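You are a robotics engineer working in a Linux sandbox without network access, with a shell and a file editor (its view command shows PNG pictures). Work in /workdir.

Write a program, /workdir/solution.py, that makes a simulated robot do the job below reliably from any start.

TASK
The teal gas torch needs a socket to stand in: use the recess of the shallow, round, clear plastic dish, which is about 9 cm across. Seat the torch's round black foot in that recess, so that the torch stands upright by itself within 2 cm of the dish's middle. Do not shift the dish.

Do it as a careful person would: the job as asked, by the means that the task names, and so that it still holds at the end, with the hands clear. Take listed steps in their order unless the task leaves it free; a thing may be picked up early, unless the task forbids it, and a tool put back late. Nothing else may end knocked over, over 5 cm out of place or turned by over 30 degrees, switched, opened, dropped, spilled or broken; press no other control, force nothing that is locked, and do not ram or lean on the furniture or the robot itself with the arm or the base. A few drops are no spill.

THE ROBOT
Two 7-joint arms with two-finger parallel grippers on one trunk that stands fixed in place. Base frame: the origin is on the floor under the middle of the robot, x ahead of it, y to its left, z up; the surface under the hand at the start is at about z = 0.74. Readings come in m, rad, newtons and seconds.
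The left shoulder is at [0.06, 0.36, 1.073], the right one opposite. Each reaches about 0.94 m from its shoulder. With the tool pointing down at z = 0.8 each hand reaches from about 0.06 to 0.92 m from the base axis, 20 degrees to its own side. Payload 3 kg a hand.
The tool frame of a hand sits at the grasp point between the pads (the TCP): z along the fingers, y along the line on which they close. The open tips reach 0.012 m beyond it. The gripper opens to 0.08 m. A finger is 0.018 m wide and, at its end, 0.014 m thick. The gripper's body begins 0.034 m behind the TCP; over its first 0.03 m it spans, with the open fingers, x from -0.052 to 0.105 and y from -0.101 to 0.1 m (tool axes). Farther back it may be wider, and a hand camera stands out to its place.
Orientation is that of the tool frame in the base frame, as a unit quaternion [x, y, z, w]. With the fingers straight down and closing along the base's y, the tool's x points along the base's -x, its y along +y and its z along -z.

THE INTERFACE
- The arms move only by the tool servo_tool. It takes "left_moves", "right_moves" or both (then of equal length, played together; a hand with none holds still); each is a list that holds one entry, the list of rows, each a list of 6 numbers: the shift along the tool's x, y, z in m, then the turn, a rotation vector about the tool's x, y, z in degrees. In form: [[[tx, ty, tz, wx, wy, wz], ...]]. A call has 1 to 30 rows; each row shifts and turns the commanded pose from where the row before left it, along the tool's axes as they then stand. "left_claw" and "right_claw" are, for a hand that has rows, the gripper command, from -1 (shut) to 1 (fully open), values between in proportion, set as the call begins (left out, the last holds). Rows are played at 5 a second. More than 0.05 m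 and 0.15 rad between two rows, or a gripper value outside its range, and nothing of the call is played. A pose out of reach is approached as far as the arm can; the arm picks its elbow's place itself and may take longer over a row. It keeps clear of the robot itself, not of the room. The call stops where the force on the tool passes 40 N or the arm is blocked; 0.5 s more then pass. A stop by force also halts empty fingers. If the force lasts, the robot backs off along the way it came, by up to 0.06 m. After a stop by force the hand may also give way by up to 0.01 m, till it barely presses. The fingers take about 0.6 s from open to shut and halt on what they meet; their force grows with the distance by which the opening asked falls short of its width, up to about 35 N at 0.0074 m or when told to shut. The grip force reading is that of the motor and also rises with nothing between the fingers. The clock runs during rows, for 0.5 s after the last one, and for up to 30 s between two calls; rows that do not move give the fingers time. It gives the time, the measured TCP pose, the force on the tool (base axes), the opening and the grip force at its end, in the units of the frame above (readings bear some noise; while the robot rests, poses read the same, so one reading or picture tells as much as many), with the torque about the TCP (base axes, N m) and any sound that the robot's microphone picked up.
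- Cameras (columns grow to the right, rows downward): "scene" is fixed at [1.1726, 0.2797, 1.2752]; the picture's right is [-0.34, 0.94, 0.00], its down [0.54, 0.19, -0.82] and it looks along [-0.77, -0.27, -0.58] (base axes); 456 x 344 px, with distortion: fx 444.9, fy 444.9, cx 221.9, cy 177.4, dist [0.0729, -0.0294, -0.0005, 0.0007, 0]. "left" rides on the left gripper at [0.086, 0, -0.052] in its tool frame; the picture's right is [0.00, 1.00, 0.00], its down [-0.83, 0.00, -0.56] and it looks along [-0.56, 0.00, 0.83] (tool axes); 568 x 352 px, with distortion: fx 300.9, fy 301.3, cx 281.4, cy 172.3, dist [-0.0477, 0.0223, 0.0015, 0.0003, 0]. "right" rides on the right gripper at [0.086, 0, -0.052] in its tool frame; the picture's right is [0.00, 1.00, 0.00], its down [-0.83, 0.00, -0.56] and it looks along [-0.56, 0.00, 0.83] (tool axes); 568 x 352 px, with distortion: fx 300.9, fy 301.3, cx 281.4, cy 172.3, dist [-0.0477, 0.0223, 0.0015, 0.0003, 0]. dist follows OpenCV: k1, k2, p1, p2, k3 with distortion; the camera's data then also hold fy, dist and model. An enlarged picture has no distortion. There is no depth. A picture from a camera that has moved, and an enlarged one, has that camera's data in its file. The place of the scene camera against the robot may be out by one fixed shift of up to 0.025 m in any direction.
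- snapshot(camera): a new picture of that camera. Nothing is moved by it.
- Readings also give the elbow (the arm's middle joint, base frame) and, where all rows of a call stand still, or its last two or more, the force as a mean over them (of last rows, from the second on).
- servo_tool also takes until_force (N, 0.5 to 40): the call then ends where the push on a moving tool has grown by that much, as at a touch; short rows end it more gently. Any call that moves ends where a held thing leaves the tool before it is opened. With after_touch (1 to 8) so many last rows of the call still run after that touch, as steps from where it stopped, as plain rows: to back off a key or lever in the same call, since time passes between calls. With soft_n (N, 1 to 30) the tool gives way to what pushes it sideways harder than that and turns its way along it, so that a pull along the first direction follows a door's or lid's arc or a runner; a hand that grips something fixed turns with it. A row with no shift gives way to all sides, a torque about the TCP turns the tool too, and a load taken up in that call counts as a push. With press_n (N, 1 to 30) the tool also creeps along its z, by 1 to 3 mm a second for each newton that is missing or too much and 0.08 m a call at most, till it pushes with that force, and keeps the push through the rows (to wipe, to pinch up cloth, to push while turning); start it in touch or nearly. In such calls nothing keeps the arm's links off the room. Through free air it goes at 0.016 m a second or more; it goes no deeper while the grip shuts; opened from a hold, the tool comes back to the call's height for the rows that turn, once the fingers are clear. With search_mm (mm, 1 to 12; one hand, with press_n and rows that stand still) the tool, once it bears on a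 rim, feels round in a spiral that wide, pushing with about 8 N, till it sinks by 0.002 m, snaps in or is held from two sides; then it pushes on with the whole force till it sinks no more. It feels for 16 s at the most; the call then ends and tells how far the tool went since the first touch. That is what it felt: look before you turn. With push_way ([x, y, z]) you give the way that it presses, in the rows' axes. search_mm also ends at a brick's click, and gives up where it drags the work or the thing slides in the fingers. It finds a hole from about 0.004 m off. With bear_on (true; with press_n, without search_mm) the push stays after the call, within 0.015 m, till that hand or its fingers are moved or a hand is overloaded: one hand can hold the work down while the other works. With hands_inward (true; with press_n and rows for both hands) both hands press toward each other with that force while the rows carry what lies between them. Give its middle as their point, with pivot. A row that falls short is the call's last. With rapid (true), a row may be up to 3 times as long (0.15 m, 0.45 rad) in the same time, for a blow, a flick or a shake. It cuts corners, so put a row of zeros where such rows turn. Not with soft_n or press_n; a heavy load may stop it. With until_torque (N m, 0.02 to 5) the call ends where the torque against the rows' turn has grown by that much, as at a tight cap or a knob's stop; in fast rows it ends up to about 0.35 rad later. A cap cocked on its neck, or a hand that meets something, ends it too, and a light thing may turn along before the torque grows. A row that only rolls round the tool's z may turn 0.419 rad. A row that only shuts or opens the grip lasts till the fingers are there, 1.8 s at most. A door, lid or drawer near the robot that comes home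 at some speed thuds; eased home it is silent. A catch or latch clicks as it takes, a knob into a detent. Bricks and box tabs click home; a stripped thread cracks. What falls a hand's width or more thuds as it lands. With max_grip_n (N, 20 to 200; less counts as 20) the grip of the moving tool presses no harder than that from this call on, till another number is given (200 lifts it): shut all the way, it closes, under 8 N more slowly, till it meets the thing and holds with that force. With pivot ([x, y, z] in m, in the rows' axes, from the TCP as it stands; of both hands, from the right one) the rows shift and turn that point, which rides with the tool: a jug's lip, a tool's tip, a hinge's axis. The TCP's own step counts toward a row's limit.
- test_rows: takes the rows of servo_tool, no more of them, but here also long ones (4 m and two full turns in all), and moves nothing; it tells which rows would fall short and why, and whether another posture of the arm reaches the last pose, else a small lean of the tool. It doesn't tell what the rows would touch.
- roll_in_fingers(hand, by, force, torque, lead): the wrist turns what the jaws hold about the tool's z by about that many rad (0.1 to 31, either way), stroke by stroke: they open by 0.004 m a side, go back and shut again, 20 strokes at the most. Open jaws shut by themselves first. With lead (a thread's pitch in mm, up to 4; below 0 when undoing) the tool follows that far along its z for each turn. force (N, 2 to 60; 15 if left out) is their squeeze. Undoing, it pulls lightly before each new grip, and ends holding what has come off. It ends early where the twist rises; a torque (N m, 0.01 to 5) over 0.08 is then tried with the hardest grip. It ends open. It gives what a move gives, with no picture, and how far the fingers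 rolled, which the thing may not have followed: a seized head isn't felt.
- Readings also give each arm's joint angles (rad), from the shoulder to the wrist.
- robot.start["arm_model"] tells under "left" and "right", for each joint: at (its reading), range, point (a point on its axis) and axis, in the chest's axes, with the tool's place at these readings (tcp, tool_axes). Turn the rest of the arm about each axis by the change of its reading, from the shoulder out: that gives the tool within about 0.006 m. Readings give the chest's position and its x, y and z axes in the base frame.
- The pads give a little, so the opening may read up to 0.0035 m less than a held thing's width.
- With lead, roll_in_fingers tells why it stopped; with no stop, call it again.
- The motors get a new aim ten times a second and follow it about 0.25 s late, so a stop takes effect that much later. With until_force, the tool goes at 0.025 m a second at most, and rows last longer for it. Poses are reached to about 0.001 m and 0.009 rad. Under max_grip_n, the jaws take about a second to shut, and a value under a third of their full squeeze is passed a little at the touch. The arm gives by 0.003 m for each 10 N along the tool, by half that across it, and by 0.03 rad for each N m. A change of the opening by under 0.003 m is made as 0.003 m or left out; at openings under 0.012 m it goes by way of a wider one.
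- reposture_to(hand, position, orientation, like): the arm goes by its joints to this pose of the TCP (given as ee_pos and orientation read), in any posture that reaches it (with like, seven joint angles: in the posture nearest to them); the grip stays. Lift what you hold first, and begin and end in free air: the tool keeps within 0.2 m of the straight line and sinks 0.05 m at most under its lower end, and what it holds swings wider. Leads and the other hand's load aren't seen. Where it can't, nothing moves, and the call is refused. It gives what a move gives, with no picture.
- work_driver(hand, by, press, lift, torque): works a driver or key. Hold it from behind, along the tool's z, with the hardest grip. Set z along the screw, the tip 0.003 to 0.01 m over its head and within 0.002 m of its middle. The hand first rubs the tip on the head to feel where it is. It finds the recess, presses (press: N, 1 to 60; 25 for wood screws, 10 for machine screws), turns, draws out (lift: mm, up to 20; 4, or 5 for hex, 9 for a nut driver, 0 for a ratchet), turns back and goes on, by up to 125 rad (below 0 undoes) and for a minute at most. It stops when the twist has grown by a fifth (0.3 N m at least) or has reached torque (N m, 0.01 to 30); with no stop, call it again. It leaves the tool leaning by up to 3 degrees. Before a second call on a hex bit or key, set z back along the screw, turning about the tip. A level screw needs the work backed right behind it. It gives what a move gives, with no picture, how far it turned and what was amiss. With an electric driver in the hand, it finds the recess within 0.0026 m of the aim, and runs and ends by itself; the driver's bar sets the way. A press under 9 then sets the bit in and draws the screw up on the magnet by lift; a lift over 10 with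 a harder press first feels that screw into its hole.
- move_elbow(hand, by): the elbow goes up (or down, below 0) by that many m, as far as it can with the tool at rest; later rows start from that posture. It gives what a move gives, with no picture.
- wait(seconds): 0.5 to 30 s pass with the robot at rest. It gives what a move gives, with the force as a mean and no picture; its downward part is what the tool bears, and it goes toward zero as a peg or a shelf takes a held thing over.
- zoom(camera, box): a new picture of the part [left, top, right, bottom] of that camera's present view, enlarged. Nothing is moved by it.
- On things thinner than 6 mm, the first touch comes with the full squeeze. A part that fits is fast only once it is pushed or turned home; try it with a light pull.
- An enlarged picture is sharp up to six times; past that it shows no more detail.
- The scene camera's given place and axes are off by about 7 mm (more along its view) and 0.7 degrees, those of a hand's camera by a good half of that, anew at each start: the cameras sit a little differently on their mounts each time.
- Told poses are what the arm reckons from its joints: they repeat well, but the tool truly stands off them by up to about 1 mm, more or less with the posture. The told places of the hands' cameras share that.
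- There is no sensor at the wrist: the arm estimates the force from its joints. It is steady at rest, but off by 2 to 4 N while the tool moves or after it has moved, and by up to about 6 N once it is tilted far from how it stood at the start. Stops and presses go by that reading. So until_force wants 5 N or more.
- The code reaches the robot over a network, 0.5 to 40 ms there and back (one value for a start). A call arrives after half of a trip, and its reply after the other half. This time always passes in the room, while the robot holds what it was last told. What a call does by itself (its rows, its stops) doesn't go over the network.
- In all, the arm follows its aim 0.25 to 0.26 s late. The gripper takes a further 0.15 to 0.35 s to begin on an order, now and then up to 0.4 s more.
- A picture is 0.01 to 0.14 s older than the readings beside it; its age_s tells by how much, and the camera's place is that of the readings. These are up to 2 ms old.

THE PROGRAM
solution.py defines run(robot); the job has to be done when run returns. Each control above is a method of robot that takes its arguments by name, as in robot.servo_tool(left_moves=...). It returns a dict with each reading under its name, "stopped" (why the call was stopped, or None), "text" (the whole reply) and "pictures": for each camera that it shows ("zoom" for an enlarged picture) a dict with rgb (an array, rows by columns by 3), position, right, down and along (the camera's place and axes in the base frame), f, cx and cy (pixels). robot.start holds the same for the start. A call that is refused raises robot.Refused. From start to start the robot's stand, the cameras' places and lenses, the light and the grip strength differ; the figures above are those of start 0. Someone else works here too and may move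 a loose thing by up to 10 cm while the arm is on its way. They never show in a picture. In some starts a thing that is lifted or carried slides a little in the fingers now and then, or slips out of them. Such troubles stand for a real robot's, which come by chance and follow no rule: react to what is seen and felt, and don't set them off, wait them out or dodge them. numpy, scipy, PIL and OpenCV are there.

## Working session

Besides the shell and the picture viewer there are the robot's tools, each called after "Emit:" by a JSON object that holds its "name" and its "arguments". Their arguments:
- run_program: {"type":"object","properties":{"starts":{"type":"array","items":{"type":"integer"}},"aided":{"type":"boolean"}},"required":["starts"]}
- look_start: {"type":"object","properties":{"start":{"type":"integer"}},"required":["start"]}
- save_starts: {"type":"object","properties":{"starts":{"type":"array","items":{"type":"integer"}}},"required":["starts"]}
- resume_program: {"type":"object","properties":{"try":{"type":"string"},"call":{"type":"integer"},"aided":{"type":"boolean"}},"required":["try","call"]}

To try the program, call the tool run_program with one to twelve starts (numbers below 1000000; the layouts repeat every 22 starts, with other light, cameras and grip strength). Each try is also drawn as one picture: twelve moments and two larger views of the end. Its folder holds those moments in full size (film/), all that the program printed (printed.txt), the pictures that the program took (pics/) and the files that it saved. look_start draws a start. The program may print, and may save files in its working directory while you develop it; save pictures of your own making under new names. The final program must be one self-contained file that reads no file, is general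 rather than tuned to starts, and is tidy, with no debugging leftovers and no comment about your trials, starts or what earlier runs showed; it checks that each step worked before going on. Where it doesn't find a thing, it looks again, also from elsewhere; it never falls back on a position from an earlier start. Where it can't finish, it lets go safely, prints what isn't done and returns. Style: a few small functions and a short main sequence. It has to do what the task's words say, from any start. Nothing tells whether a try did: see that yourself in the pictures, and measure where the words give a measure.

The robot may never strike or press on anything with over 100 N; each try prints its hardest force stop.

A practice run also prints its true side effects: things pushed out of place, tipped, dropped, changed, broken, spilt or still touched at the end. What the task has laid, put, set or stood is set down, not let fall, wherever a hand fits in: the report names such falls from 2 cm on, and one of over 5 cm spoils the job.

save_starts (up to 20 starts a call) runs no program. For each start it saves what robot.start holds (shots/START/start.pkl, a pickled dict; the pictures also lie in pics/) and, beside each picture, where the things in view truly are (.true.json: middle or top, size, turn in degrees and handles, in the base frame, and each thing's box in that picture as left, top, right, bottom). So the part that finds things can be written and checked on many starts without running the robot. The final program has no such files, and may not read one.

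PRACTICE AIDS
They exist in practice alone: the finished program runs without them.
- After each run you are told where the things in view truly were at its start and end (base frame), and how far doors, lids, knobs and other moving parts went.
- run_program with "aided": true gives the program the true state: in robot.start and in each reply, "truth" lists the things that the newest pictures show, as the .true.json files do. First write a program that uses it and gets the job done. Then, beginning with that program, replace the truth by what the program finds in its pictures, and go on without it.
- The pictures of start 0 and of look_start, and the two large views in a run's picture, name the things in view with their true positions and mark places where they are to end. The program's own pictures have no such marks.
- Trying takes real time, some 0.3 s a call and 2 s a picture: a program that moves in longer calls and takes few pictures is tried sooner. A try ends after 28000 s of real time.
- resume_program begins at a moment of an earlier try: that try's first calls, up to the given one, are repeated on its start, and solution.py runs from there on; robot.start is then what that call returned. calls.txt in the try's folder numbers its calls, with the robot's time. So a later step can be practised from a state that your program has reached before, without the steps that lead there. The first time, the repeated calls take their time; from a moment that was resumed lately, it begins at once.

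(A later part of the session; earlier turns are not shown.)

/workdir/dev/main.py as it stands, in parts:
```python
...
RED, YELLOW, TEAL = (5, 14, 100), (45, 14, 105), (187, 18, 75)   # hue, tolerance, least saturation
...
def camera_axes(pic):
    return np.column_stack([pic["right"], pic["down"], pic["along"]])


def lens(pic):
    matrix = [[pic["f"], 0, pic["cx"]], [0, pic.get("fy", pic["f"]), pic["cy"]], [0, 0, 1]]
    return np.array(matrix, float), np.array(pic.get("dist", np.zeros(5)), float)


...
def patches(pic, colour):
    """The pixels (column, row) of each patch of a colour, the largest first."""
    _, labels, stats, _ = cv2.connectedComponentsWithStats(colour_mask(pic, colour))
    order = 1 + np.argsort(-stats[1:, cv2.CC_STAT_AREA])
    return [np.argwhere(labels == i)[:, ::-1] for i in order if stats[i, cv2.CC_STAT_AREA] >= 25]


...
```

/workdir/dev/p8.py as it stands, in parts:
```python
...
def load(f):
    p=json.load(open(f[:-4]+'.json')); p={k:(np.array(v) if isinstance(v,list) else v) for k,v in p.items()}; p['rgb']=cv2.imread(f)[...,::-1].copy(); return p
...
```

View /workdir/dev/s.png

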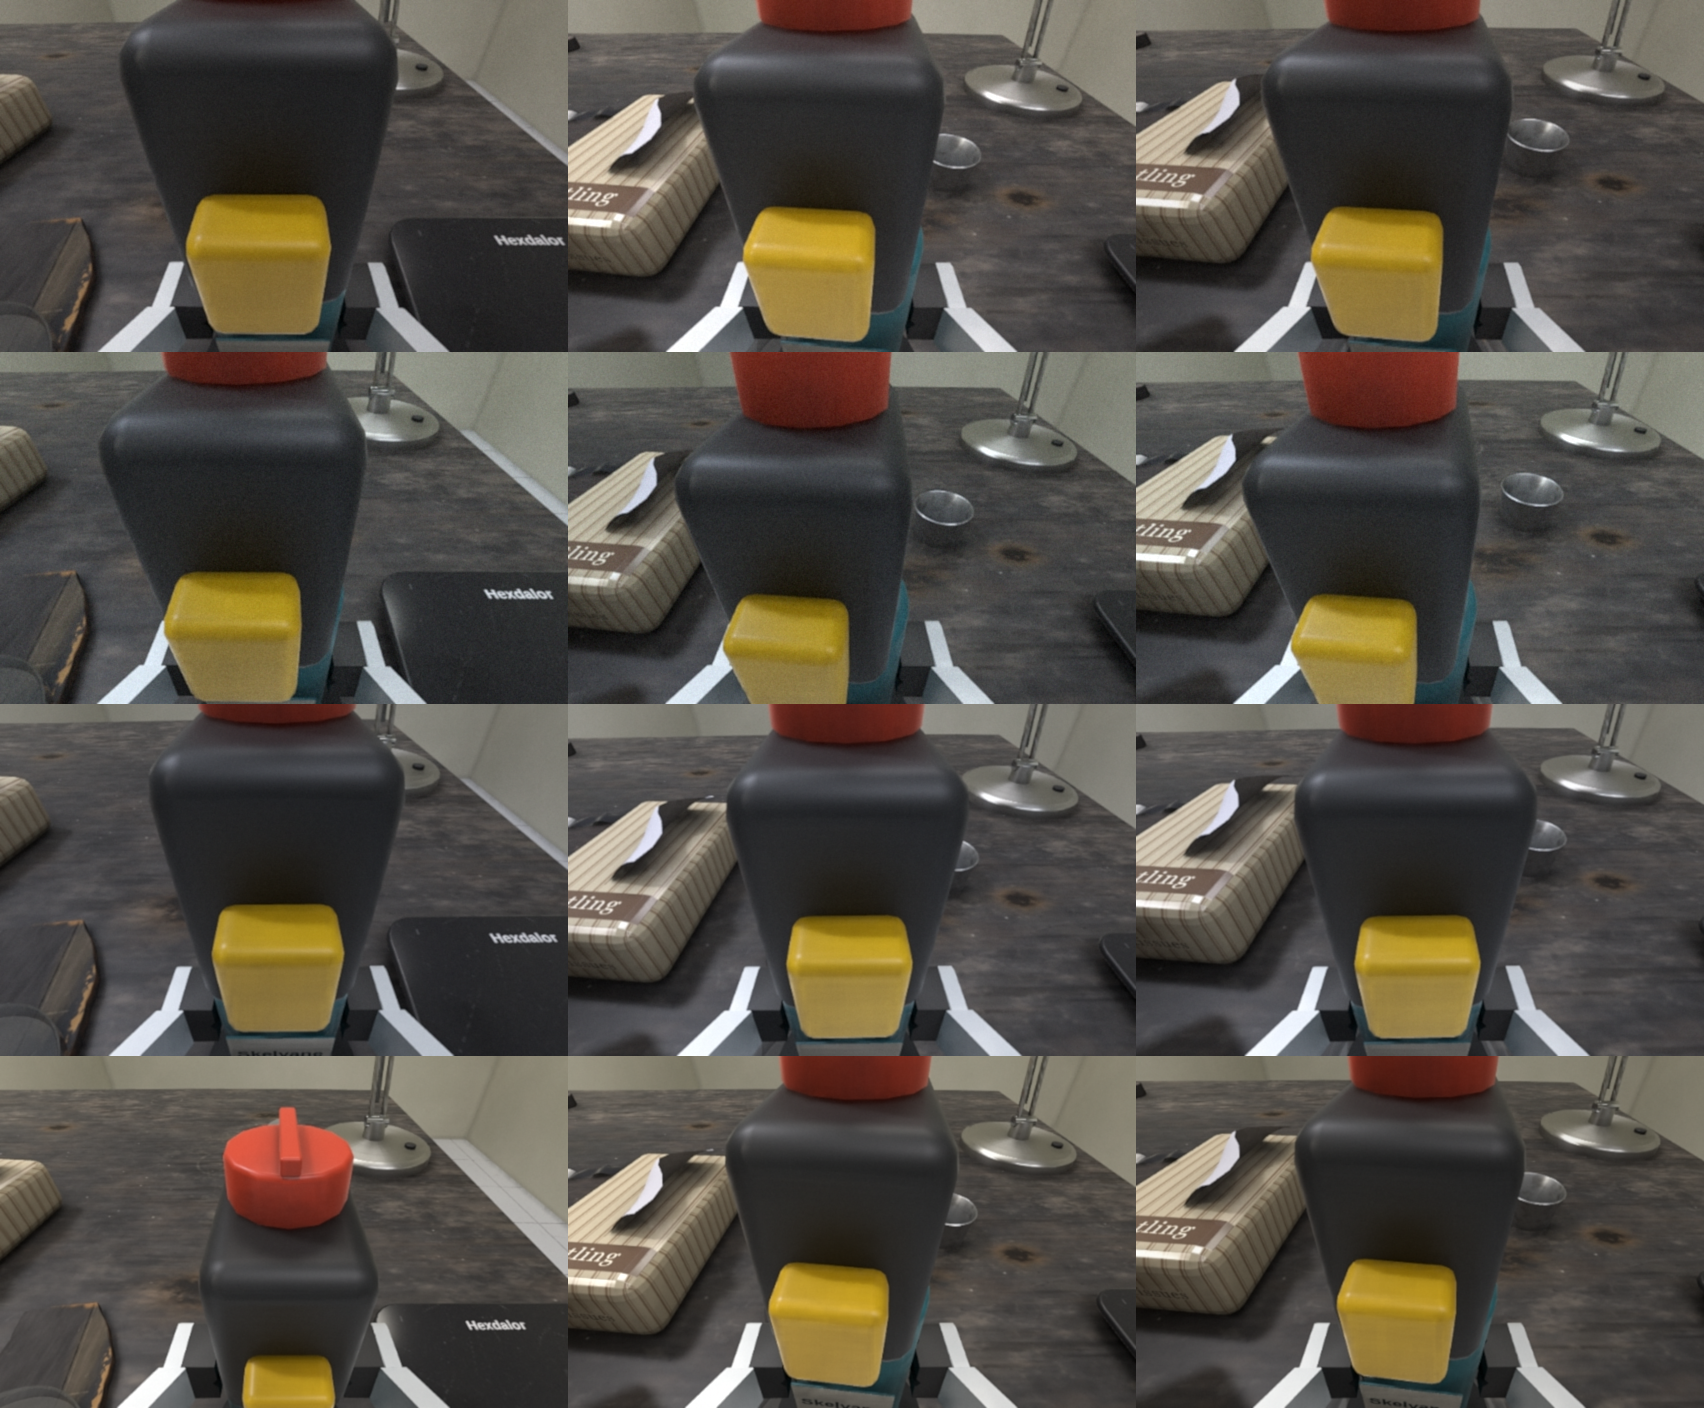

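```bash
cd /workdir/dev; cat > p18.py <<'EOF'
from p8 import *
import sys
def bearings(pic,patch):
    xy=cv2.undistortPoints(patch.astype(float)[:,None],*lens(pic))[:,0]
    rays=np.c_[xy,np.ones(len(xy))]@camera_axes(pic).T
    a=pic['along']; b=np.arctan2(rays[:,1],rays[:,0])-np.arctan2(a[1],a[0])
    return b.min(),b.max()
for d in sys.argv[1:]:
    print(d)
    for f in sorted(glob.glob(f'../runs/{d}/pics/*left.png')):
        p=load(f)
        if abs(p['along'][2]+0.63)>0.03: continue
        k=patches(p,YELLOW)
        if not k or len(k[0])<9000: continue
        lo,hi=bearings(p,k[0]); s=f'{f[-12:-9]} key half {np.degrees(hi-lo)/2:.2f} mid {np.degrees(hi+lo)/2:.1f}'
        r=patches(p,RED)
        if r and len(r[0])>500:
            lo,hi=bearings(p,r[0]); s+=f'  knob n={len(r[0])} range {12/np.sin((hi-lo)/2):.1f} side {12/np.sin((hi-lo)/2)*np.sin((hi+lo)/2):.1f}'
        print(s)
EOF
python p18.py 020_start205 012_start12 012_start20 013_start107 014_start19 013_start100
```

```text
020_start205
030 key half 10.47 mid -2.1
033 key half 18.59 mid -8.2  knob n=1250 range 61.9 side -4.9
034 key half 18.47 mid -8.0  knob n=1248 range 60.5 side -4.4
037 key half 18.39 mid -8.0  knob n=1254 range 60.3 side -4.5
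039 key half 18.39 mid -8.2  knob n=1241 range 61.0 side -4.3
041 key half 18.45 mid -8.0  knob n=1237 range 61.8 side -4.9
043 key half 18.58 mid -8.2  knob n=1283 range 60.5 side -4.2
045 key half 18.42 mid -8.1  knob n=1234 range 61.1 side -4.4
047 key half 18.40 mid -8.1  knob n=1247 range 61.5 side -4.6
049 key half 18.66 mid -8.1  knob n=1231 range 62.3 side -4.9
052 key half 18.24 mid -7.0  knob n=4347 range 55.7 side -3.7
054 key half 18.61 mid -4.1  knob n=6275 range 55.5 side -3.6
056 key half 18.56 mid -4.2  knob n=6278 range 55.5 side -3.6
058 key half 18.59 mid -4.2  knob n=6296 range 55.5 side -3.6
060 key half 18.79 mid -4.3  knob n=6268 range 55.4 side -3.5
062 key half 18.63 mid -4.2  knob n=6270 range 55.5 side -3.6
064 key half 18.64 mid -4.2  knob n=6264 range 55.5 side -3.6
067 key half 18.66 mid -4.2  knob n=6261 range 55.4 side -3.6
076 key half 16.78 mid -0.5  knob n=6184 range 58.6 side -3.5
012_start12
045 key half 12.05 mid 1.1
048 key half 21.46 mid 6.4  knob n=502 range 71.2 side 3.2
049 key half 21.78 mid 6.8
053 key half 21.58 mid 6.3  knob n=510 range 71.8 side 3.4
057 key half 19.92 mid 11.5  knob n=4924 range 53.5 side 2.4
061 key half 19.85 mid 11.5  knob n=4906 range 53.6 side 2.4
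065 key half 19.88 mid 11.5  knob n=4906 range 53.6 side 2.4
069 key half 19.79 mid 11.4  knob n=4938 range 53.6 side 2.4
073 key half 19.77 mid 11.4  knob n=4904 range 53.7 side 2.4
077 key half 19.97 mid 11.6  knob n=4917 range 53.6 side 2.3
081 key half 19.61 mid 11.6  knob n=4889 range 53.7 side 2.2
085 key half 19.96 mid 11.6  knob n=4889 range 53.6 side 2.4
089 key half 19.74 mid 11.3  knob n=4891 range 53.6 side 2.5
096 key half 19.46 mid 11.4  knob n=4914 range 53.7 side 2.3
012_start20
046 key half 11.42 mid 8.6  knob n=665 range 79.5 side 6.8
049 key half 21.26 mid 14.5  knob n=5229 range 51.6 side 5.5
050 key half 21.26 mid 14.5  knob n=5222 range 51.6 side 5.5
054 key half 20.50 mid 16.7  knob n=10071 range 51.4 side 5.5
058 key half 20.50 mid 16.7  knob n=10072 range 51.4 side 5.5
062 key half 20.68 mid 16.9  knob n=10082 range 51.3 side 5.5
066 key half 19.89 mid 20.0  knob n=11229 range 52.1 side 5.8
070 key half 19.54 mid 19.9  knob n=11242 range 52.2 side 5.6
074 key half 19.72 mid 19.7  knob n=11243 range 52.2 side 5.8
078 key half 19.72 mid 19.7  knob n=11223 range 52.1 side 5.8
082 key half 19.92 mid 20.0  knob n=11241 range 52.0 side 5.8
086 key half 19.93 mid 20.0  knob n=11231 range 52.1 side 5.8
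090 key half 19.80 mid 19.8  knob n=11243 range 52.1 side 5.8
097 key half 19.52 mid 19.6  knob n=11211 range 52.2 side 5.8
013_start107
028 key half 11.24 mid 2.3
031 key half 20.35 mid 1.2  knob n=3092 range 53.8 side 0.7
032 key half 20.35 mid 1.2  knob n=3096 range 53.8 side 0.7
034 key half 20.11 mid 1.0  knob n=3070 range 54.1 side 0.9
037 key half 20.20 mid 1.2  knob n=3067 range 53.9 side 0.7
039 key half 20.15 mid 1.1  knob n=3063 range 53.9 side 0.7
041 key half 20.31 mid 0.9  knob n=3052 range 54.0 side 1.1
043 key half 20.21 mid 1.1  knob n=3072 range 54.0 side 0.7
045 key half 20.22 mid 1.1  knob n=3042 range 54.1 side 0.7
047 key half 20.14 mid 1.0  knob n=3039 range 54.1 side 0.9
050 key half 19.83 mid 0.4  knob n=5837 range 54.1 side 0.3
052 key half 19.99 mid -0.0  knob n=5847 range 54.0 side 0.8
054 key half 20.12 mid 0.2  knob n=5820 range 54.0 side 0.5
062 key half 19.84 mid 0.2  knob n=5814 range 54.1 side 0.5
014_start19
028 key half 11.16 mid 1.0
031 key half 21.12 mid -2.5  knob n=2393 range 54.0 side -1.1
032 key half 21.15 mid -2.4  knob n=2410 range 54.0 side -1.1
063 key half 11.06 mid -0.5
066 key half 18.69 mid -1.8  knob n=3305 range 55.7 side -0.7
067 key half 18.69 mid -1.8  knob n=3301 range 55.7 side -0.7
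069 key half 18.97 mid 2.6  knob n=5917 range 54.5 side -1.0
072 key half 18.95 mid 2.6  knob n=5891 range 54.5 side -1.0
074 key half 18.93 mid 2.6  knob n=5895 range 54.5 side -1.0
076 key half 18.97 mid 2.6  knob n=5916 range 54.5 side -1.0
078 key half 18.95 mid 2.6  knob n=5893 range 54.6 side -1.0
080 key half 19.20 mid 2.3  knob n=5914 range 54.5 side -0.6
082 key half 18.79 mid 6.3  knob n=6460 range 54.8 side -0.8
085 key half 18.81 mid 6.3  knob n=6456 range 54.8 side -0.8
087 key half 18.78 mid 6.2  knob n=6495 range 54.7 side -0.8
089 key half 18.72 mid 6.2  knob n=6461 range 54.7 side -0.9
098 key half 18.42 mid 6.1  knob n=6143 range 55.4 side -0.8
013_start100
031 key half 12.64 mid -7.0  knob n=2341 range 68.0 side -4.5
034 key half 25.63 mid -5.8  knob n=10630 range 48.0 side -1.7
035 key half 25.62 mid -5.9  knob n=10613 range 48.1 side -1.7
038 key half 26.05 mid -6.0  knob n=10617 range 48.0 side -1.7
040 key half 25.74 mid -6.2  knob n=10609 range 48.1 side -1.6
042 key half 25.85 mid -5.7  knob n=10615 range 48.0 side -1.8
044 key half 25.73 mid -6.2  knob n=10618 range 48.1 side -1.6
046 key half 25.84 mid -5.8  knob n=10581 range 48.1 side -1.8
049 key half 25.81 mid -5.8  knob n=10583 range 48.1 side -1.8
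051 key half 25.67 mid -6.2  knob n=10602 range 48.1 side -1.5
053 key half 25.89 mid -5.8  knob n=10599 range 48.0 side -1.8
055 key half 25.91 mid -5.9  knob n=10590 range 48.0 side -1.7
057 key half 25.87 mid -6.0  knob n=10572 range 48.1 side -1.7
061 key half 25.80 mid -5.9  knob n=10600 range 48.0 side -1.7
```

```bash
cd /workdir; cmp solution.py dev/main.py && cmp solution.py runs/020_start205/solution.py && echo "clean file in place"
```

```text
clean file in place
```

Emit:
{"name": "run_program", "arguments": {"starts": [212,213,214,215,216,217,218,219,220,221,222,223]}}

```text
start 212: the program ran to its end; ended at 49 s after 81 calls; force stops 0; side effects: none; picture: runs/022_start212/film.png
truly, at the start (base frame, m): butane torch middle [0.794, -0.087, 0.818], turned -135.0 degrees; clear wire dish middle [0.87, 0.035, 0.754], turned -135.0 degrees; kitchen scale tare button middle [0.561, -0.144, 0.759], slid to -0.0 (shut 0.0, open 0.002); kitchen scale middle [0.661, -0.166, 0.749], turned -135.0 degrees; torch gas knob middle [0.783, -0.076, 0.901], turned to 0.0 degrees (shut 0.0, open 120.0); torch igniter key middle [0.765, -0.057, 0.871], slid to -0.0 (shut 0.0, open 0.005)
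truly, at the end (base frame, m): butane torch middle [0.882, 0.023, 0.83], turned -135.0 degrees; clear wire dish middle [0.87, 0.035, 0.754], turned -135.0 degrees; torch igniter key middle [0.853, 0.052, 0.883], slid to -0.0 (shut 0.0, open 0.005); torch gas knob middle [0.871, 0.033, 0.914], turned to 0.0 degrees (shut 0.0, open 120.0); sooted clay tile middle [0.87, 0.035, 0.744], turned -45.0 degrees; phone middle [0.992, 0.166, 0.794], turned -177.0 degrees; phone stand middle [0.992, 0.2, 0.77], turned -177.0 degrees; small plastic disc middle [0.99, 0.269, 0.742], turned -135.0 degrees; wire drawer middle [0.923, 0.006, 0.646], slid to 0.0 (shut 0.0, open 0.32); balled tissue middle [1.081, 0.191, 0.749]; kitchen scale middle [0.661, -0.166, 0.749], turned -135.0 degrees; brass shanked ball burr middle [1.055, 0.307, 0.742], turned -135.0 degrees; kitchen scale tare button middle [0.561, -0.144, 0.759], slid to -0.0 (shut 0.0, open 0.002); striped tissue pack middle [1.108, 0.037, 0.768]; brass sheet middle [1.099, 0.253, 0.74], turned -135.0 degrees; steel parts cup middle [0.926, -0.177, 0.758], turned -135.0 degrees
truly, parts that move: kitchen scale tare button slides from 0 (shut) to 2 (open) mm: -0 at the start, -0 to -0 on the way, -0 at the end; torch gas knob turns from 0 (shut) to 120 (open) degrees: 0 at the start, 0 to 0 on the way, 0 at the end; torch igniter key slides from 0 (shut) to 5 (open) mm: -0 at the start, -0 to -0 on the way, -0 at the end; end drawer slides from 0 (shut) to 320 (open) mm: 0 at the start, 0 to 0 on the way, 0 at the end; wire drawer slides from 0 (shut) to 320 (open) mm: 0 at the start, 0 to 0 on the way, 0 at the end
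Done: the torch stands in the dish.

start 213: the program ran to its end; ended at 54 s after 84 calls; force stops 0; side effects: none; picture: runs/022_start213/film.png
truly, at the start (base frame, m): butane torch middle [0.759, -0.051, 0.818], turned -135.0 degrees; clear wire dish middle [0.834, 0.071, 0.754], turned -135.0 degrees; torch gas knob middle [0.748, -0.041, 0.901], turned to 0.0 degrees (shut 0.0, open 120.0); desk lamp middle [0.849, -0.34, 0.968], turned -135.0 degrees; kitchen scale middle [0.626, -0.131, 0.749], turned -135.0 degrees; torch igniter key middle [0.729, -0.022, 0.871], slid to -0.0 (shut 0.0, open 0.005); kitchen scale tare button middle [0.526, -0.109, 0.759], slid to -0.0 (shut 0.0, open 0.002); desk lamp switch middle [0.867, -0.424, 0.762], slid to -0.0 (shut 0.0, open 0.002)
truly, at the end (base frame, m): butane torch middle [0.845, 0.061, 0.83], turned -135.0 degrees; clear wire dish middle [0.834, 0.071, 0.754], turned -135.0 degrees; torch igniter key middle [0.816, 0.091, 0.883], slid to -0.0 (shut 0.0, open 0.005); torch gas knob middle [0.835, 0.072, 0.914], turned to 0.0 degrees (shut 0.0, open 120.0); sooted clay tile middle [0.834, 0.071, 0.744], turned -45.0 degrees; phone middle [0.956, 0.202, 0.794], turned -177.0 degrees; phone stand middle [0.956, 0.235, 0.77], turned -177.0 degrees; small plastic disc middle [0.955, 0.305, 0.742], turned -135.0 degrees; wire drawer middle [0.888, 0.042, 0.646], slid to 0.0 (shut 0.0, open 0.32); balled tissue middle [1.046, 0.227, 0.749]; kitchen scale middle [0.626, -0.131, 0.749], turned -135.0 degrees; kitchen scale tare button middle [0.526, -0.109, 0.759], slid to -0.0 (shut 0.0, open 0.002); striped tissue pack middle [1.072, 0.072, 0.768]; brass sheet middle [1.064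, 0.289, 0.74], turned -135.0 degrees; steel parts cup middle [0.891, -0.141, 0.758], turned -135.0 degrees; red wire coil middle [1.074, 0.282, 0.759], turned -135.0 degrees
truly, parts that move: torch gas knob turns from 0 (shut) to 120 (open) degrees: 0 at the start, 0 to 0 on the way, 0 at the end; torch igniter key slides from 0 (shut) to 5 (open) mm: -0 at the start, -0 to -0 on the way, -0 at the end; kitchen scale tare button slides from 0 (shut) to 2 (open) mm: -0 at the start, -0 to -0 on the way, -0 at the end; desk lamp switch slides from 0 (shut) to 2 (open) mm: -0 at the start, -0 to -0 on the way, -0 at the end; end drawer slides from 0 (shut) to 320 (open) mm: 0 at the start, 0 to 0 on the way, 0 at the end; wire drawer slides from 0 (shut) to 320 (open) mm: 0 at the start, 0 to 0 on the way, 0 at the end
Done: the torch stands in the dish.

start 214: the program ran to its end; ended at 55 s after 83 calls; force stops 0; side effects: none; picture: runs/022_start214/film.png
truly, at the start (base frame, m): butane torch middle [0.794, -0.087, 0.818], turned -135.0 degrees; clear wire dish middle [0.87, 0.035, 0.754], turned -135.0 degrees; kitchen scale tare button middle [0.561, -0.144, 0.759], slid to -0.0 (shut 0.0, open 0.002); kitchen scale middle [0.661, -0.166, 0.749], turned -135.0 degrees; torch gas knob middle [0.783, -0.076, 0.901], turned to 0.0 degrees (shut 0.0, open 120.0); torch igniter key middle [0.765, -0.057, 0.871], slid to -0.0 (shut 0.0, open 0.005); end drawer middle [0.75, -0.168, 0.646], slid to 0.0 (shut 0.0, open 0.32)
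truly, at the end (base frame, m): butane torch middle [0.88, 0.024, 0.83], turned -135.0 degrees; clear wire dish middle [0.87, 0.035, 0.754], turned -135.0 degrees; torch igniter key middle [0.85, 0.054, 0.883], slid to -0.0 (shut 0.0, open 0.005); torch gas knob middle [0.869, 0.035, 0.914], turned to 0.0 degrees (shut 0.0, open 120.0); sooted clay tile middle [0.87, 0.035, 0.744], turned -45.0 degrees; phone middle [0.992, 0.166, 0.794], turned -177.0 degrees; phone stand middle [0.992, 0.2, 0.77], turned -177.0 degrees; small plastic disc middle [0.99, 0.269, 0.742], turned -135.0 degrees; wire drawer middle [0.923, 0.006, 0.646], slid to 0.0 (shut 0.0, open 0.32); kitchen scale middle [0.661, -0.166, 0.749], turned -135.0 degrees; balled tissue middle [1.081, 0.191, 0.749]; brass shanked ball burr middle [1.055, 0.307, 0.742], turned -135.0 degrees; kitchen scale tare button middle [0.561, -0.144, 0.759], slid to -0.0 (shut 0.0, open 0.002); striped tissue pack middle [1.108, 0.037, 0.768]; steel parts cup middle [0.926, -0.177, 0.758], turned -135.0 degrees; end drawer middle [0.75, -0.168, 0.646], slid to 0.0 (shut 0.0, open 0.32)
truly, parts that move: kitchen scale tare button slides from 0 (shut) to 2 (open) mm: -0 at the start, -0 to -0 on the way, -0 at the end; torch gas knob turns from 0 (shut) to 120 (open) degrees: 0 at the start, 0 to 0 on the way, 0 at the end; torch igniter key slides from 0 (shut) to 5 (open) mm: -0 at the start, -0 to -0 on the way, -0 at the end; end drawer slides from 0 (shut) to 320 (open) mm: 0 at the start, 0 to 0 on the way, 0 at the end; wire drawer slides from 0 (shut) to 320 (open) mm: 0 at the start, 0 to 0 on the way, 0 at the end; desk lamp switch slides from 0 (shut) to 2 (open) mm: -0 at the start, -0 to -0 on the way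, -0 at the end; upper side drawer slides from 0 (shut) to 320 (open) mm: 45 at the start, 45 to 45 on the way, 45 at the end
Done: the torch stands in the dish.

start 215: the program ran to its end; ended at 53 s after 84 calls; force stops 0; side effects: none; picture: runs/022_start215/film.png
truly, at the start (base frame, m): butane torch middle [0.759, -0.051, 0.818], turned -135.0 degrees; clear wire dish middle [0.834, 0.071, 0.754], turned -135.0 degrees; kitchen scale tare button middle [0.526, -0.109, 0.759], slid to -0.0 (shut 0.0, open 0.002); torch gas knob middle [0.748, -0.041, 0.901], turned to 0.0 degrees (shut 0.0, open 120.0); kitchen scale middle [0.626, -0.131, 0.749], turned -135.0 degrees; torch igniter key middle [0.729, -0.022, 0.871], slid to -0.0 (shut 0.0, open 0.005); end drawer middle [0.714, -0.132, 0.646], slid to 0.0 (shut 0.0, open 0.32); desk lamp middle [0.849, -0.34, 0.968], turned -135.0 degrees; steel parts cup middle [0.891, -0.141, 0.758], turned -135.0 degrees
truly, at the end (base frame, m): butane torch middle [0.845, 0.061, 0.83], turned -135.0 degrees; clear wire dish middle [0.835, 0.071, 0.754], turned -135.0 degrees; torch igniter key middle [0.815, 0.09, 0.883], slid to -0.0 (shut 0.0, open 0.005); torch gas knob middle [0.834, 0.071, 0.914], turned to 0.0 degrees (shut 0.0, open 120.0); sooted clay tile middle [0.834, 0.071, 0.744], turned -45.0 degrees; phone middle [0.956, 0.202, 0.794], turned -177.0 degrees; phone stand middle [0.956, 0.235, 0.77], turned -177.0 degrees; small plastic disc middle [0.955, 0.305, 0.742], turned -135.0 degrees; wire drawer middle [0.888, 0.042, 0.646], slid to 0.0 (shut 0.0, open 0.32); balled tissue middle [1.046, 0.227, 0.749]; kitchen scale middle [0.626, -0.131, 0.749], turned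 -135.0 degrees; brass shanked ball burr middle [1.02, 0.343, 0.742], turned -135.0 degrees; kitchen scale tare button middle [0.526, -0.109, 0.759], slid to -0.0 (shut 0.0, open 0.002); striped tissue pack middle [1.072, 0.072, 0.768]; steel parts cup middle [0.891, -0.141, 0.758], turned -135.0 degrees; red wire coil middle [1.074, 0.282, 0.759], turned -135.0 degrees
truly, parts that move: kitchen scale tare button slides from 0 (shut) to 2 (open) mm: -0 at the start, -0 to -0 on the way, -0 at the end; torch gas knob turns from 0 (shut) to 120 (open) degrees: 0 at the start, 0 to 0 on the way, 0 at the end; torch igniter key slides from 0 (shut) to 5 (open) mm: -0 at the start, -0 to -0 on the way, -0 at the end; end drawer slides from 0 (shut) to 320 (open) mm: 0 at the start, 0 to 0 on the way, 0 at the end; wire drawer slides from 0 (shut) to 320 (open) mm: 0 at the start, 0 to 0 on the way, 0 at the end; desk lamp switch slides from 0 (shut) to 2 (open) mm: -0 at the start, -0 to -0 on the way, -0 at the end
Done: the torch stands in the dish.

start 216: the program ran to its end; ended at 52 s after 84 calls; force stops 0; side effects: none; picture: runs/022_start216/film.png
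truly, at the start (base frame, m): butane torch middle [0.759, -0.051, 0.818], turned -135.0 degrees; clear wire dish middle [0.834, 0.071, 0.754], turned -135.0 degrees; torch gas knob middle [0.748, -0.041, 0.901], turned to 0.0 degrees (shut 0.0, open 120.0); torch igniter key middle [0.729, -0.022, 0.871], slid to -0.0 (shut 0.0, open 0.005); kitchen scale middle [0.626, -0.131, 0.749], turned -135.0 degrees; kitchen scale tare button middle [0.526, -0.109, 0.759], slid to -0.0 (shut 0.0, open 0.002); desk lamp middle [0.849, -0.34, 0.968], turned -135.0 degrees; steel parts cup middle [0.891, -0.141, 0.758], turned -135.0 degrees; end drawer middle [0.714, -0.132, 0.646], slid to 0.0 (shut 0.0, open 0.32)
truly, at the end (base frame, m): butane torch middle [0.845, 0.061, 0.83], turned -135.0 degrees; clear wire dish middle [0.834, 0.071, 0.754], turned -135.0 degrees; torch igniter key middle [0.815, 0.091, 0.883], slid to -0.0 (shut 0.0, open 0.005); torch gas knob middle [0.834, 0.072, 0.914], turned to 0.0 degrees (shut 0.0, open 120.0); sooted clay tile middle [0.834, 0.071, 0.744], turned -45.0 degrees; phone middle [0.956, 0.202, 0.794], turned -177.0 degrees; phone stand middle [0.956, 0.235, 0.77], turned -177.0 degrees; small plastic disc middle [0.955, 0.305, 0.742], turned -135.0 degrees; wire drawer middle [0.888, 0.042, 0.646], slid to 0.0 (shut 0.0, open 0.32); balled tissue middle [1.046, 0.227, 0.749]; kitchen scale middle [0.626, -0.131, 0.749], turned -135.0 degrees; kitchen scale tare button middle [0.526, -0.109, 0.759], slid to -0.0 (shut 0.0, open 0.002); striped tissue pack middle [1.072, 0.072, 0.768]; brass sheet middle [1.064, 0.289, 0.74], turned -135.0 degrees; steel parts cup middle [0.891, -0.141, 0.758], turned -135.0 degrees; red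 wire coil middle [1.074, 0.282, 0.759], turned -135.0 degrees
truly, parts that move: torch gas knob turns from 0 (shut) to 120 (open) degrees: 0 at the start, 0 to 0 on the way, 0 at the end; torch igniter key slides from 0 (shut) to 5 (open) mm: -0 at the start, -0 to -0 on the way, -0 at the end; kitchen scale tare button slides from 0 (shut) to 2 (open) mm: -0 at the start, -0 to -0 on the way, -0 at the end; end drawer slides from 0 (shut) to 320 (open) mm: 0 at the start, 0 to 0 on the way, 0 at the end; wire drawer slides from 0 (shut) to 320 (open) mm: 0 at the start, 0 to 0 on the way, 0 at the end; desk lamp switch slides from 0 (shut) to 2 (open) mm: -0 at the start, -0 to -0 on the way, -0 at the end
Done: the torch stands in the dish.

start 217: the program ran to its end; ended at 53 s after 83 calls; force stops 0; side effects: none; picture: runs/022_start217/film.png
truly, at the start (base frame, m): butane torch middle [0.759, -0.051, 0.818], turned -135.0 degrees; clear wire dish middle [0.834, 0.071, 0.754], turned -135.0 degrees; torch gas knob middle [0.748, -0.041, 0.901], turned to 0.0 degrees (shut 0.0, open 120.0); torch igniter key middle [0.729, -0.022, 0.871], slid to -0.0 (shut 0.0, open 0.005); kitchen scale middle [0.626, -0.131, 0.749], turned -135.0 degrees; kitchen scale tare button middle [0.526, -0.109, 0.759], slid to -0.0 (shut 0.0, open 0.002); desk lamp middle [0.849, -0.34, 0.968], turned -135.0 degrees
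truly, at the end (base frame, m): butane torch middle [0.844, 0.06, 0.83], turned -135.0 degrees; clear wire dish middle [0.835, 0.071, 0.754], turned -135.0 degrees; torch igniter key middle [0.815, 0.089, 0.883], slid to -0.0 (shut 0.0, open 0.005); torch gas knob middle [0.834, 0.07, 0.914], turned to 0.0 degrees (shut 0.0, open 120.0); sooted clay tile middle [0.834, 0.071, 0.744], turned -45.0 degrees; phone middle [0.956, 0.202, 0.794], turned -177.0 degrees; phone stand middle [0.956, 0.235, 0.77], turned -177.0 degrees; small plastic disc middle [0.955, 0.305, 0.742], turned -135.0 degrees; wire drawer middle [0.888, 0.042, 0.646], slid to 0.0 (shut 0.0, open 0.32); balled tissue middle [1.046, 0.227, 0.749]; kitchen scale middle [0.626, -0.131, 0.749], turned -135.0 degrees; brass shanked ball burr middle [1.02, 0.343, 0.742], turned -135.0 degrees; kitchen scale tare button middle [0.526, -0.109, 0.759], slid to -0.0 (shut 0.0, open 0.002); striped tissue pack middle [1.072, 0.072, 0.768]; brass sheet middle [1.064, 0.289, 0.74], turned -135.0 degrees; steel parts cup middle [0.891, -0.141, 0.758], turned -135.0 degrees
truly, parts that move: torch gas knob turns from 0 (shut) to 120 (open) degrees: 0 at the start, 0 to 0 on the way, 0 at the end; torch igniter key slides from 0 (shut) to 5 (open) mm: -0 at the start, -0 to -0 on the way, -0 at the end; kitchen scale tare button slides from 0 (shut) to 2 (open) mm: -0 at the start, -0 to -0 on the way, -0 at the end; end drawer slides from 0 (shut) to 320 (open) mm: 0 at the start, 0 to 0 on the way, 0 at the end; wire drawer slides from 0 (shut) to 320 (open) mm: 0 at the start, 0 to 0 on the way, 0 at the end; desk lamp switch slides from 0 (shut) to 2 (open) mm: -0 at the start, -0 to -0 on the way, -0 at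 the end
Done: the torch stands in the dish.

start 218: the program ran to its end; ended at 51 s after 81 calls; force stops 0; side effects: none; picture: runs/022_start218/film.png
truly, at the start (base frame, m): butane torch middle [0.759, -0.052, 0.818], turned -135.0 degrees; clear wire dish middle [0.834, 0.071, 0.754], turned -135.0 degrees; kitchen scale tare button middle [0.526, -0.109, 0.759], slid to -0.0 (shut 0.0, open 0.002); torch gas knob middle [0.748, -0.041, 0.901], turned to 0.0 degrees (shut 0.0, open 120.0); kitchen scale middle [0.626, -0.131, 0.749], turned -135.0 degrees; torch igniter key middle [0.729, -0.022, 0.871], slid to -0.0 (shut 0.0, open 0.005); desk lamp middle [0.849, -0.34, 0.968], turned -135.0 degrees
truly, at the end (base frame, m): butane torch middle [0.846, 0.059, 0.83], turned -135.0 degrees; clear wire dish middle [0.834, 0.071, 0.754], turned -135.0 degrees; torch igniter key middle [0.816, 0.089, 0.883], slid to -0.0 (shut 0.0, open 0.005); torch gas knob middle [0.835, 0.07, 0.914], turned to 0.0 degrees (shut 0.0, open 120.0); sooted clay tile middle [0.834, 0.071, 0.744], turned -45.0 degrees; phone middle [0.956, 0.202, 0.794], turned -177.0 degrees; phone stand middle [0.956, 0.235, 0.77], turned -177.0 degrees; small plastic disc middle [0.955, 0.305, 0.742], turned -135.0 degrees; wire drawer middle [0.888, 0.042, 0.646], slid to 0.0 (shut 0.0, open 0.32); kitchen scale middle [0.626, -0.131, 0.749], turned -135.0 degrees; balled tissue middle [1.046, 0.227, 0.749]; kitchen scale tare button middle [0.526, -0.109, 0.759], slid to -0.0 (shut 0.0, open 0.002); striped tissue pack middle [1.072, 0.072, 0.768]; brass sheet middle [1.064, 0.288, 0.74], turned -135.0 degrees; steel parts cup middle [0.891, -0.141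, 0.758], turned -135.0 degrees; end drawer middle [0.714, -0.132, 0.646], slid to 0.0 (shut 0.0, open 0.32)
truly, parts that move: kitchen scale tare button slides from 0 (shut) to 2 (open) mm: -0 at the start, -0 to -0 on the way, -0 at the end; torch gas knob turns from 0 (shut) to 120 (open) degrees: 0 at the start, 0 to 0 on the way, 0 at the end; torch igniter key slides from 0 (shut) to 5 (open) mm: -0 at the start, -0 to -0 on the way, -0 at the end; end drawer slides from 0 (shut) to 320 (open) mm: 0 at the start, 0 to 0 on the way, 0 at the end; wire drawer slides from 0 (shut) to 320 (open) mm: 0 at the start, 0 to 0 on the way, 0 at the end; desk lamp switch slides from 0 (shut) to 2 (open) mm: -0 at the start, -0 to -0 on the way, -0 at the end
Done: the torch stands in the dish.

start 219: the program ran to its end; ended at 82 s after 116 calls; force stops 0; side effects: none; picture: runs/022_start219/film.png
truly, at the start (base frame, m): butane torch middle [0.759, -0.051, 0.818], turned -135.0 degrees; clear wire dish middle [0.834, 0.071, 0.754], turned -135.0 degrees; torch igniter key middle [0.729, -0.022, 0.871], slid to -0.0 (shut 0.0, open 0.005); torch gas knob middle [0.748, -0.041, 0.901], turned to 0.0 degrees (shut 0.0, open 120.0); kitchen scale middle [0.626, -0.131, 0.749], turned -135.0 degrees; desk lamp middle [0.849, -0.34, 0.968], turned -135.0 degrees; kitchen scale tare button middle [0.526, -0.109, 0.759], slid to -0.0 (shut 0.0, open 0.002); sooted clay tile middle [0.834, 0.071, 0.744], turned -45.0 degrees; desk lamp switch middle [0.867, -0.424, 0.762], slid to -0.0 (shut 0.0, open 0.002); phone middle [0.956, 0.202, 0.794], turned -177.0 degrees
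truly, at the end (base frame, m): butane torch middle [0.843, 0.059, 0.83], turned -137.0 degrees; clear wire dish middle [0.834, 0.071, 0.754], turned -135.0 degrees; torch igniter key middle [0.815, 0.09, 0.883], slid to -0.0 (shut 0.0, open 0.005); torch gas knob middle [0.833, 0.07, 0.914], turned to 0.0 degrees (shut 0.0, open 120.0); sooted clay tile middle [0.834, 0.071, 0.744], turned -45.0 degrees; phone middle [0.956, 0.202, 0.794], turned -177.0 degrees; phone stand middle [0.956, 0.235, 0.77], turned -177.0 degrees; small plastic disc middle [0.955, 0.305, 0.742], turned -135.0 degrees; wire drawer middle [0.888, 0.042, 0.646], slid to 0.0 (shut 0.0, open 0.32); kitchen scale middle [0.626, -0.131, 0.749], turned -135.0 degrees; balled tissue middle [1.046, 0.227, 0.749]; kitchen scale tare button middle [0.526, -0.109, 0.759], slid to -0.0 (shut 0.0, open 0.002); striped tissue pack middle [1.072, 0.072, 0.768]; brass sheet middle [1.064, 0.289, 0.74], turned -135.0 degrees; steel parts cup middle [0.891, -0.141, 0.758], turned -135.0 degrees; end drawer middle [0.714, -0.132, 0.646], slid to 0.0 (shut 0.0, open 0.32)
truly, parts that move: torch igniter key slides from 0 (shut) to 5 (open) mm: -0 at the start, -0 to -0 on the way, -0 at the end; torch gas knob turns from 0 (shut) to 120 (open) degrees: 0 at the start, 0 to 0 on the way, 0 at the end; kitchen scale tare button slides from 0 (shut) to 2 (open) mm: -0 at the start, -0 to -0 on the way, -0 at the end; desk lamp switch slides from 0 (shut) to 2 (open) mm: -0 at the start, -0 to -0 on the way, -0 at the end; end drawer slides from 0 (shut) to 320 (open) mm: 0 at the start, 0 to 0 on the way, 0 at the end; wire drawer slides from 0 (shut) to 320 (open) mm: 0 at the start, 0 to 0 on the way, 0 at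 the end
Attempt 1: the torch slipped in the fingers.
Done: the torch stands in the dish.

start 220: the program ran to its end; ended at 52 s after 84 calls; force stops 0; side effects: none; picture: runs/022_start220/film.png
truly, at the start (base frame, m): butane torch middle [0.723, -0.016, 0.818], turned -135.0 degrees; clear wire dish middle [0.799, 0.106, 0.754], turned -135.0 degrees; kitchen scale tare button middle [0.491, -0.073, 0.759], slid to -0.0 (shut 0.0, open 0.002); kitchen scale middle [0.59, -0.095, 0.749], turned -135.0 degrees; torch gas knob middle [0.713, -0.006, 0.901], turned to 0.0 degrees (shut 0.0, open 120.0); torch igniter key middle [0.694, 0.013, 0.871], slid to -0.0 (shut 0.0, open 0.005); desk lamp middle [0.814, -0.304, 0.968], turned -135.0 degrees; end drawer middle [0.679, -0.097, 0.646], slid to 0.0 (shut 0.0, open 0.32); steel parts cup middle [0.856, -0.106, 0.758], turned -135.0 degrees; desk lamp switch middle [0.832, -0.388, 0.762], slid to -0.0 (shut 0.0, open 0.002)
truly, at the end (base frame, m): butane torch middle [0.809, 0.097, 0.83], turned -135.0 degrees; clear wire dish middle [0.799, 0.106, 0.754], turned -135.0 degrees; torch igniter key middle [0.78, 0.126, 0.883], slid to -0.0 (shut 0.0, open 0.005); torch gas knob middle [0.799, 0.107, 0.914], turned to 0.0 degrees (shut 0.0, open 120.0); sooted clay tile middle [0.799, 0.106, 0.744], turned -45.0 degrees; phone middle [0.921, 0.237, 0.794], turned -177.0 degrees; phone stand middle [0.921, 0.27, 0.77], turned -177.0 degrees; small plastic disc middle [0.92, 0.34, 0.742], turned -135.0 degrees; wire drawer middle [0.853, 0.077, 0.646], slid to 0.0 (shut 0.0, open 0.32); balled tissue middle [1.011, 0.262, 0.749]; kitchen scale middle [0.59, -0.095, 0.749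], turned -135.0 degrees; kitchen scale tare button middle [0.491, -0.073, 0.759], slid to -0.0 (shut 0.0, open 0.002); striped tissue pack middle [1.037, 0.108, 0.768]; brass sheet middle [1.028, 0.324, 0.74], turned -135.0 degrees; steel parts cup middle [0.856, -0.106, 0.758], turned -135.0 degrees; red wire coil middle [1.039, 0.317, 0.759], turned -135.0 degrees
truly, parts that move: kitchen scale tare button slides from 0 (shut) to 2 (open) mm: -0 at the start, -0 to -0 on the way, -0 at the end; torch gas knob turns from 0 (shut) to 120 (open) degrees: 0 at the start, 0 to 0 on the way, 0 at the end; torch igniter key slides from 0 (shut) to 5 (open) mm: -0 at the start, -0 to -0 on the way, -0 at the end; end drawer slides from 0 (shut) to 320 (open) mm: 0 at the start, 0 to 0 on the way, 0 at the end; desk lamp switch slides from 0 (shut) to 2 (open) mm: -0 at the start, -0 to -0 on the way, -0 at the end; wire drawer slides from 0 (shut) to 320 (open) mm: 0 at the start, 0 to 0 on the way, 0 at the end
Done: the torch stands in the dish.

start 221: the program ran to its end; ended at 53 s after 84 calls; force stops 0; side effects: none; picture: runs/022_start221/film.png
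truly, at the start (base frame, m): butane torch middle [0.794, -0.087, 0.818], turned -135.0 degrees; clear wire dish middle [0.87, 0.036, 0.754], turned -135.0 degrees; kitchen scale tare button middle [0.561, -0.144, 0.759], slid to -0.0 (shut 0.0, open 0.002); kitchen scale middle [0.661, -0.166, 0.749], turned -135.0 degrees; torch gas knob middle [0.783, -0.076, 0.901], turned to 0.0 degrees (shut 0.0, open 120.0); torch igniter key middle [0.765, -0.057, 0.871], slid to -0.0 (shut 0.0, open 0.005); desk lamp middle [0.884, -0.375, 0.968], turned -135.0 degrees; desk lamp switch middle [0.902, -0.459, 0.762], slid to -0.0 (shut 0.0, open 0.002); end drawer middle [0.75, -0.168, 0.646], slid to 0.0 (shut 0.0, open 0.32); steel parts cup middle [0.926, -0.177, 0.758], turned -135.0 degrees
truly, at the end (base frame, m): butane torch middle [0.88, 0.025, 0.83], turned -135.0 degrees; clear wire dish middle [0.87, 0.035, 0.754], turned -135.0 degrees; torch igniter key middle [0.85, 0.055, 0.883], slid to -0.0 (shut 0.0, open 0.005); torch gas knob middle [0.869, 0.036, 0.914], turned to 0.0 degrees (shut 0.0, open 120.0); sooted clay tile middle [0.87, 0.036, 0.744], turned -45.0 degrees; phone middle [0.992, 0.167, 0.794], turned -177.0 degrees; phone stand middle [0.992, 0.2, 0.77], turned -177.0 degrees; small plastic disc middle [0.99, 0.27, 0.742], turned -135.0 degrees; wire drawer middle [0.923, 0.007, 0.646], slid to 0.0 (shut 0.0, open 0.32); kitchen scale middle [0.661, -0.166, 0.749], turned -135.0 degrees; balled tissue middle [1.081, 0.192, 0.749]; brass shanked ball burr middle [1.055, 0.307, 0.742], turned -135.0 degrees; kitchen scale tare button middle [0.561, -0.144, 0.759], slid to -0.0 (shut 0.0, open 0.002); striped tissue pack middle [1.108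, 0.037, 0.768]; steel parts cup middle [0.926, -0.177, 0.758], turned -135.0 degrees; end drawer middle [0.75, -0.168, 0.646], slid to 0.0 (shut 0.0, open 0.32)
truly, parts that move: kitchen scale tare button slides from 0 (shut) to 2 (open) mm: -0 at the start, -0 to -0 on the way, -0 at the end; torch gas knob turns from 0 (shut) to 120 (open) degrees: 0 at the start, 0 to 0 on the way, 0 at the end; torch igniter key slides from 0 (shut) to 5 (open) mm: -0 at the start, -0 to -0 on the way, -0 at the end; desk lamp switch slides from 0 (shut) to 2 (open) mm: -0 at the start, -0 to -0 on the way, -0 at the end; end drawer slides from 0 (shut) to 320 (open) mm: 0 at the start, 0 to 0 on the way, 0 at the end; wire drawer slides from 0 (shut) to 320 (open) mm: 0 at the start, 0 to 0 on the way, 0 at the end
Done: the torch stands in the dish.

start 222: the program ran to its end; ended at 54 s after 83 calls; force stops 0; side effects: none; picture: runs/022_start222/film.png
truly, at the start (base frame, m): butane torch middle [0.759, -0.051, 0.818], turned -135.0 degrees; clear wire dish middle [0.834, 0.071, 0.754], turned -135.0 degrees; kitchen scale tare button middle [0.526, -0.109, 0.759], slid to -0.0 (shut 0.0, open 0.002); torch gas knob middle [0.748, -0.041, 0.901], turned to 0.0 degrees (shut 0.0, open 120.0); kitchen scale middle [0.626, -0.131, 0.749], turned -135.0 degrees; torch igniter key middle [0.729, -0.022, 0.871], slid to -0.0 (shut 0.0, open 0.005)
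truly, at the end (base frame, m): butane torch middle [0.844, 0.06, 0.83], turned -135.0 degrees; clear wire dish middle [0.834, 0.071, 0.754], turned -135.0 degrees; torch igniter key middle [0.814, 0.089, 0.883], slid to -0.0 (shut 0.0, open 0.005); torch gas knob middle [0.833, 0.07, 0.914], turned to 0.0 degrees (shut 0.0, open 120.0); sooted clay tile middle [0.834, 0.071, 0.744], turned -45.0 degrees; phone middle [0.956, 0.202, 0.794], turned -177.0 degrees; phone stand middle [0.956, 0.235, 0.77], turned -177.0 degrees; small plastic disc middle [0.955, 0.305, 0.742], turned -135.0 degrees; wire drawer middle [0.888, 0.042, 0.646], slid to 0.0 (shut 0.0, open 0.32); balled tissue middle [1.046, 0.227, 0.749]; kitchen scale middle [0.626, -0.131, 0.749], turned -135.0 degrees; brass shanked ball burr middle [1.02, 0.343, 0.742], turned -135.0 degrees; kitchen scale tare button middle [0.526, -0.109, 0.759], slid to -0.0 (shut 0.0, open 0.002); striped tissue pack middle [1.072, 0.072, 0.768]; brass sheet middle [1.064, 0.289, 0.74], turned -135.0 degrees; steel parts cup middle [0.891, -0.141, 0.758], turned -135.0 degrees
truly, parts that move: kitchen scale tare button slides from 0 (shut) to 2 (open) mm: -0 at the start, -0 to -0 on the way, -0 at the end; torch gas knob turns from 0 (shut) to 120 (open) degrees: 0 at the start, 0 to 0 on the way, 0 at the end; torch igniter key slides from 0 (shut) to 5 (open) mm: -0 at the start, -0 to -0 on the way, -0 at the end; end drawer slides from 0 (shut) to 320 (open) mm: 0 at the start, 0 to 0 on the way, 0 at the end; wire drawer slides from 0 (shut) to 320 (open) mm: 0 at the start, 0 to 0 on the way, 0 at the end; desk lamp switch slides from 0 (shut) to 2 (open) mm: -0 at the start, -0 to -0 on the way, -0 at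 the end
Done: the torch stands in the dish.

start 223: the program ran to its end; ended at 73 s after 117 calls; force stops 0; side effects: none; picture: runs/022_start223/film.png
truly, at the start (base frame, m): butane torch middle [0.723, -0.016, 0.818], turned -135.0 degrees; clear wire dish middle [0.799, 0.106, 0.754], turned -135.0 degrees; torch igniter key middle [0.694, 0.013, 0.871], slid to -0.0 (shut 0.0, open 0.005); torch gas knob middle [0.713, -0.006, 0.901], turned to 0.0 degrees (shut 0.0, open 120.0); kitchen scale tare button middle [0.491, -0.073, 0.759], slid to -0.0 (shut 0.0, open 0.002); kitchen scale middle [0.59, -0.095, 0.749], turned -135.0 degrees; sooted clay tile middle [0.799, 0.106, 0.744], turned -45.0 degrees; desk lamp middle [0.814, -0.304, 0.968], turned -135.0 degrees
truly, at the end (base frame, m): butane torch middle [0.809, 0.096, 0.83], turned -137.0 degrees; clear wire dish middle [0.799, 0.106, 0.754], turned -135.0 degrees; torch igniter key middle [0.781, 0.126, 0.883], slid to -0.0 (shut 0.0, open 0.005); torch gas knob middle [0.799, 0.106, 0.914], turned to 0.0 degrees (shut 0.0, open 120.0); sooted clay tile middle [0.799, 0.106, 0.744], turned -45.0 degrees; phone middle [0.921, 0.237, 0.794], turned -177.0 degrees; phone stand middle [0.921, 0.27, 0.77], turned -177.0 degrees; wire drawer middle [0.853, 0.077, 0.646], slid to 0.0 (shut 0.0, open 0.32); balled tissue middle [1.011, 0.262, 0.749]; kitchen scale middle [0.59, -0.095, 0.749], turned -135.0 degrees; kitchen scale tare button middle [0.491, -0.073, 0.759], slid to -0.0 (shut 0.0, open 0.002); brass sheet middle [1.028, 0.324, 0.74], turned -135.0 degrees; striped tissue pack middle [1.037, 0.108, 0.768]; steel parts cup middle [0.856, -0.106,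 0.758], turned -135.0 degrees; red wire coil middle [1.039, 0.317, 0.759], turned -135.0 degrees; end drawer middle [0.679, -0.097, 0.646], slid to 0.0 (shut 0.0, open 0.32)
truly, parts that move: torch igniter key slides from 0 (shut) to 5 (open) mm: -0 at the start, -0 to -0 on the way, -0 at the end; torch gas knob turns from 0 (shut) to 120 (open) degrees: 0 at the start, 0 to 0 on the way, 0 at the end; kitchen scale tare button slides from 0 (shut) to 2 (open) mm: -0 at the start, -0 to -0 on the way, -0 at the end; end drawer slides from 0 (shut) to 320 (open) mm: 0 at the start, 0 to 0 on the way, 0 at the end; wire drawer slides from 0 (shut) to 320 (open) mm: 0 at the start, 0 to 0 on the way, 0 at the end; desk lamp switch slides from 0 (shut) to 2 (open) mm: -0 at the start, -0 to -0 on the way, -0 at the end
Attempt 1: the torch slipped in the fingers.
Done: the torch stands in the dish.
```

```bash
cd /workdir/dev; python p17.py 022 | sed 's/np.float64//g' | cut -c1-200; cd ..; cmp solution.py dev/main.py && echo same; python -m pyflakes solution.py 2>&1 | head -3
```

```text
022_start212 n 15 min(carry) 0.98 last 0.99 
022_start213 n 16 min(carry) 0.97 last 0.97 
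022_start214 n 16 min(carry) 0.97 last 0.92 
022_start215 n 16 min(carry) 0.97 last 0.98 
022_start216 n 16 min(carry) 0.95 last 0.95 
022_start217 n 16 min(carry) 0.96 last 0.96 
022_start218 n 15 min(carry) 0.98 last 0.98 
022_start219 n 2 min(carry) 0.01 last 0.01 [(0.01), (0.01)]
022_start219 n 16 min(carry) 0.97 last 0.98 
022_start220 n 16 min(carry) 0.97 last 0.97 
022_start221 n 16 min(carry) 0.98 last 0.99 
022_start222 n 16 min(carry) 0.96 last 0.96 
022_start223 n 2 min(carry) 0.14 last 0.16 [(0.14), (0.16)]
022_start223 n 16 min(carry) 0.97 last 0.97 
same
python3.13: No module named pyflakes
```

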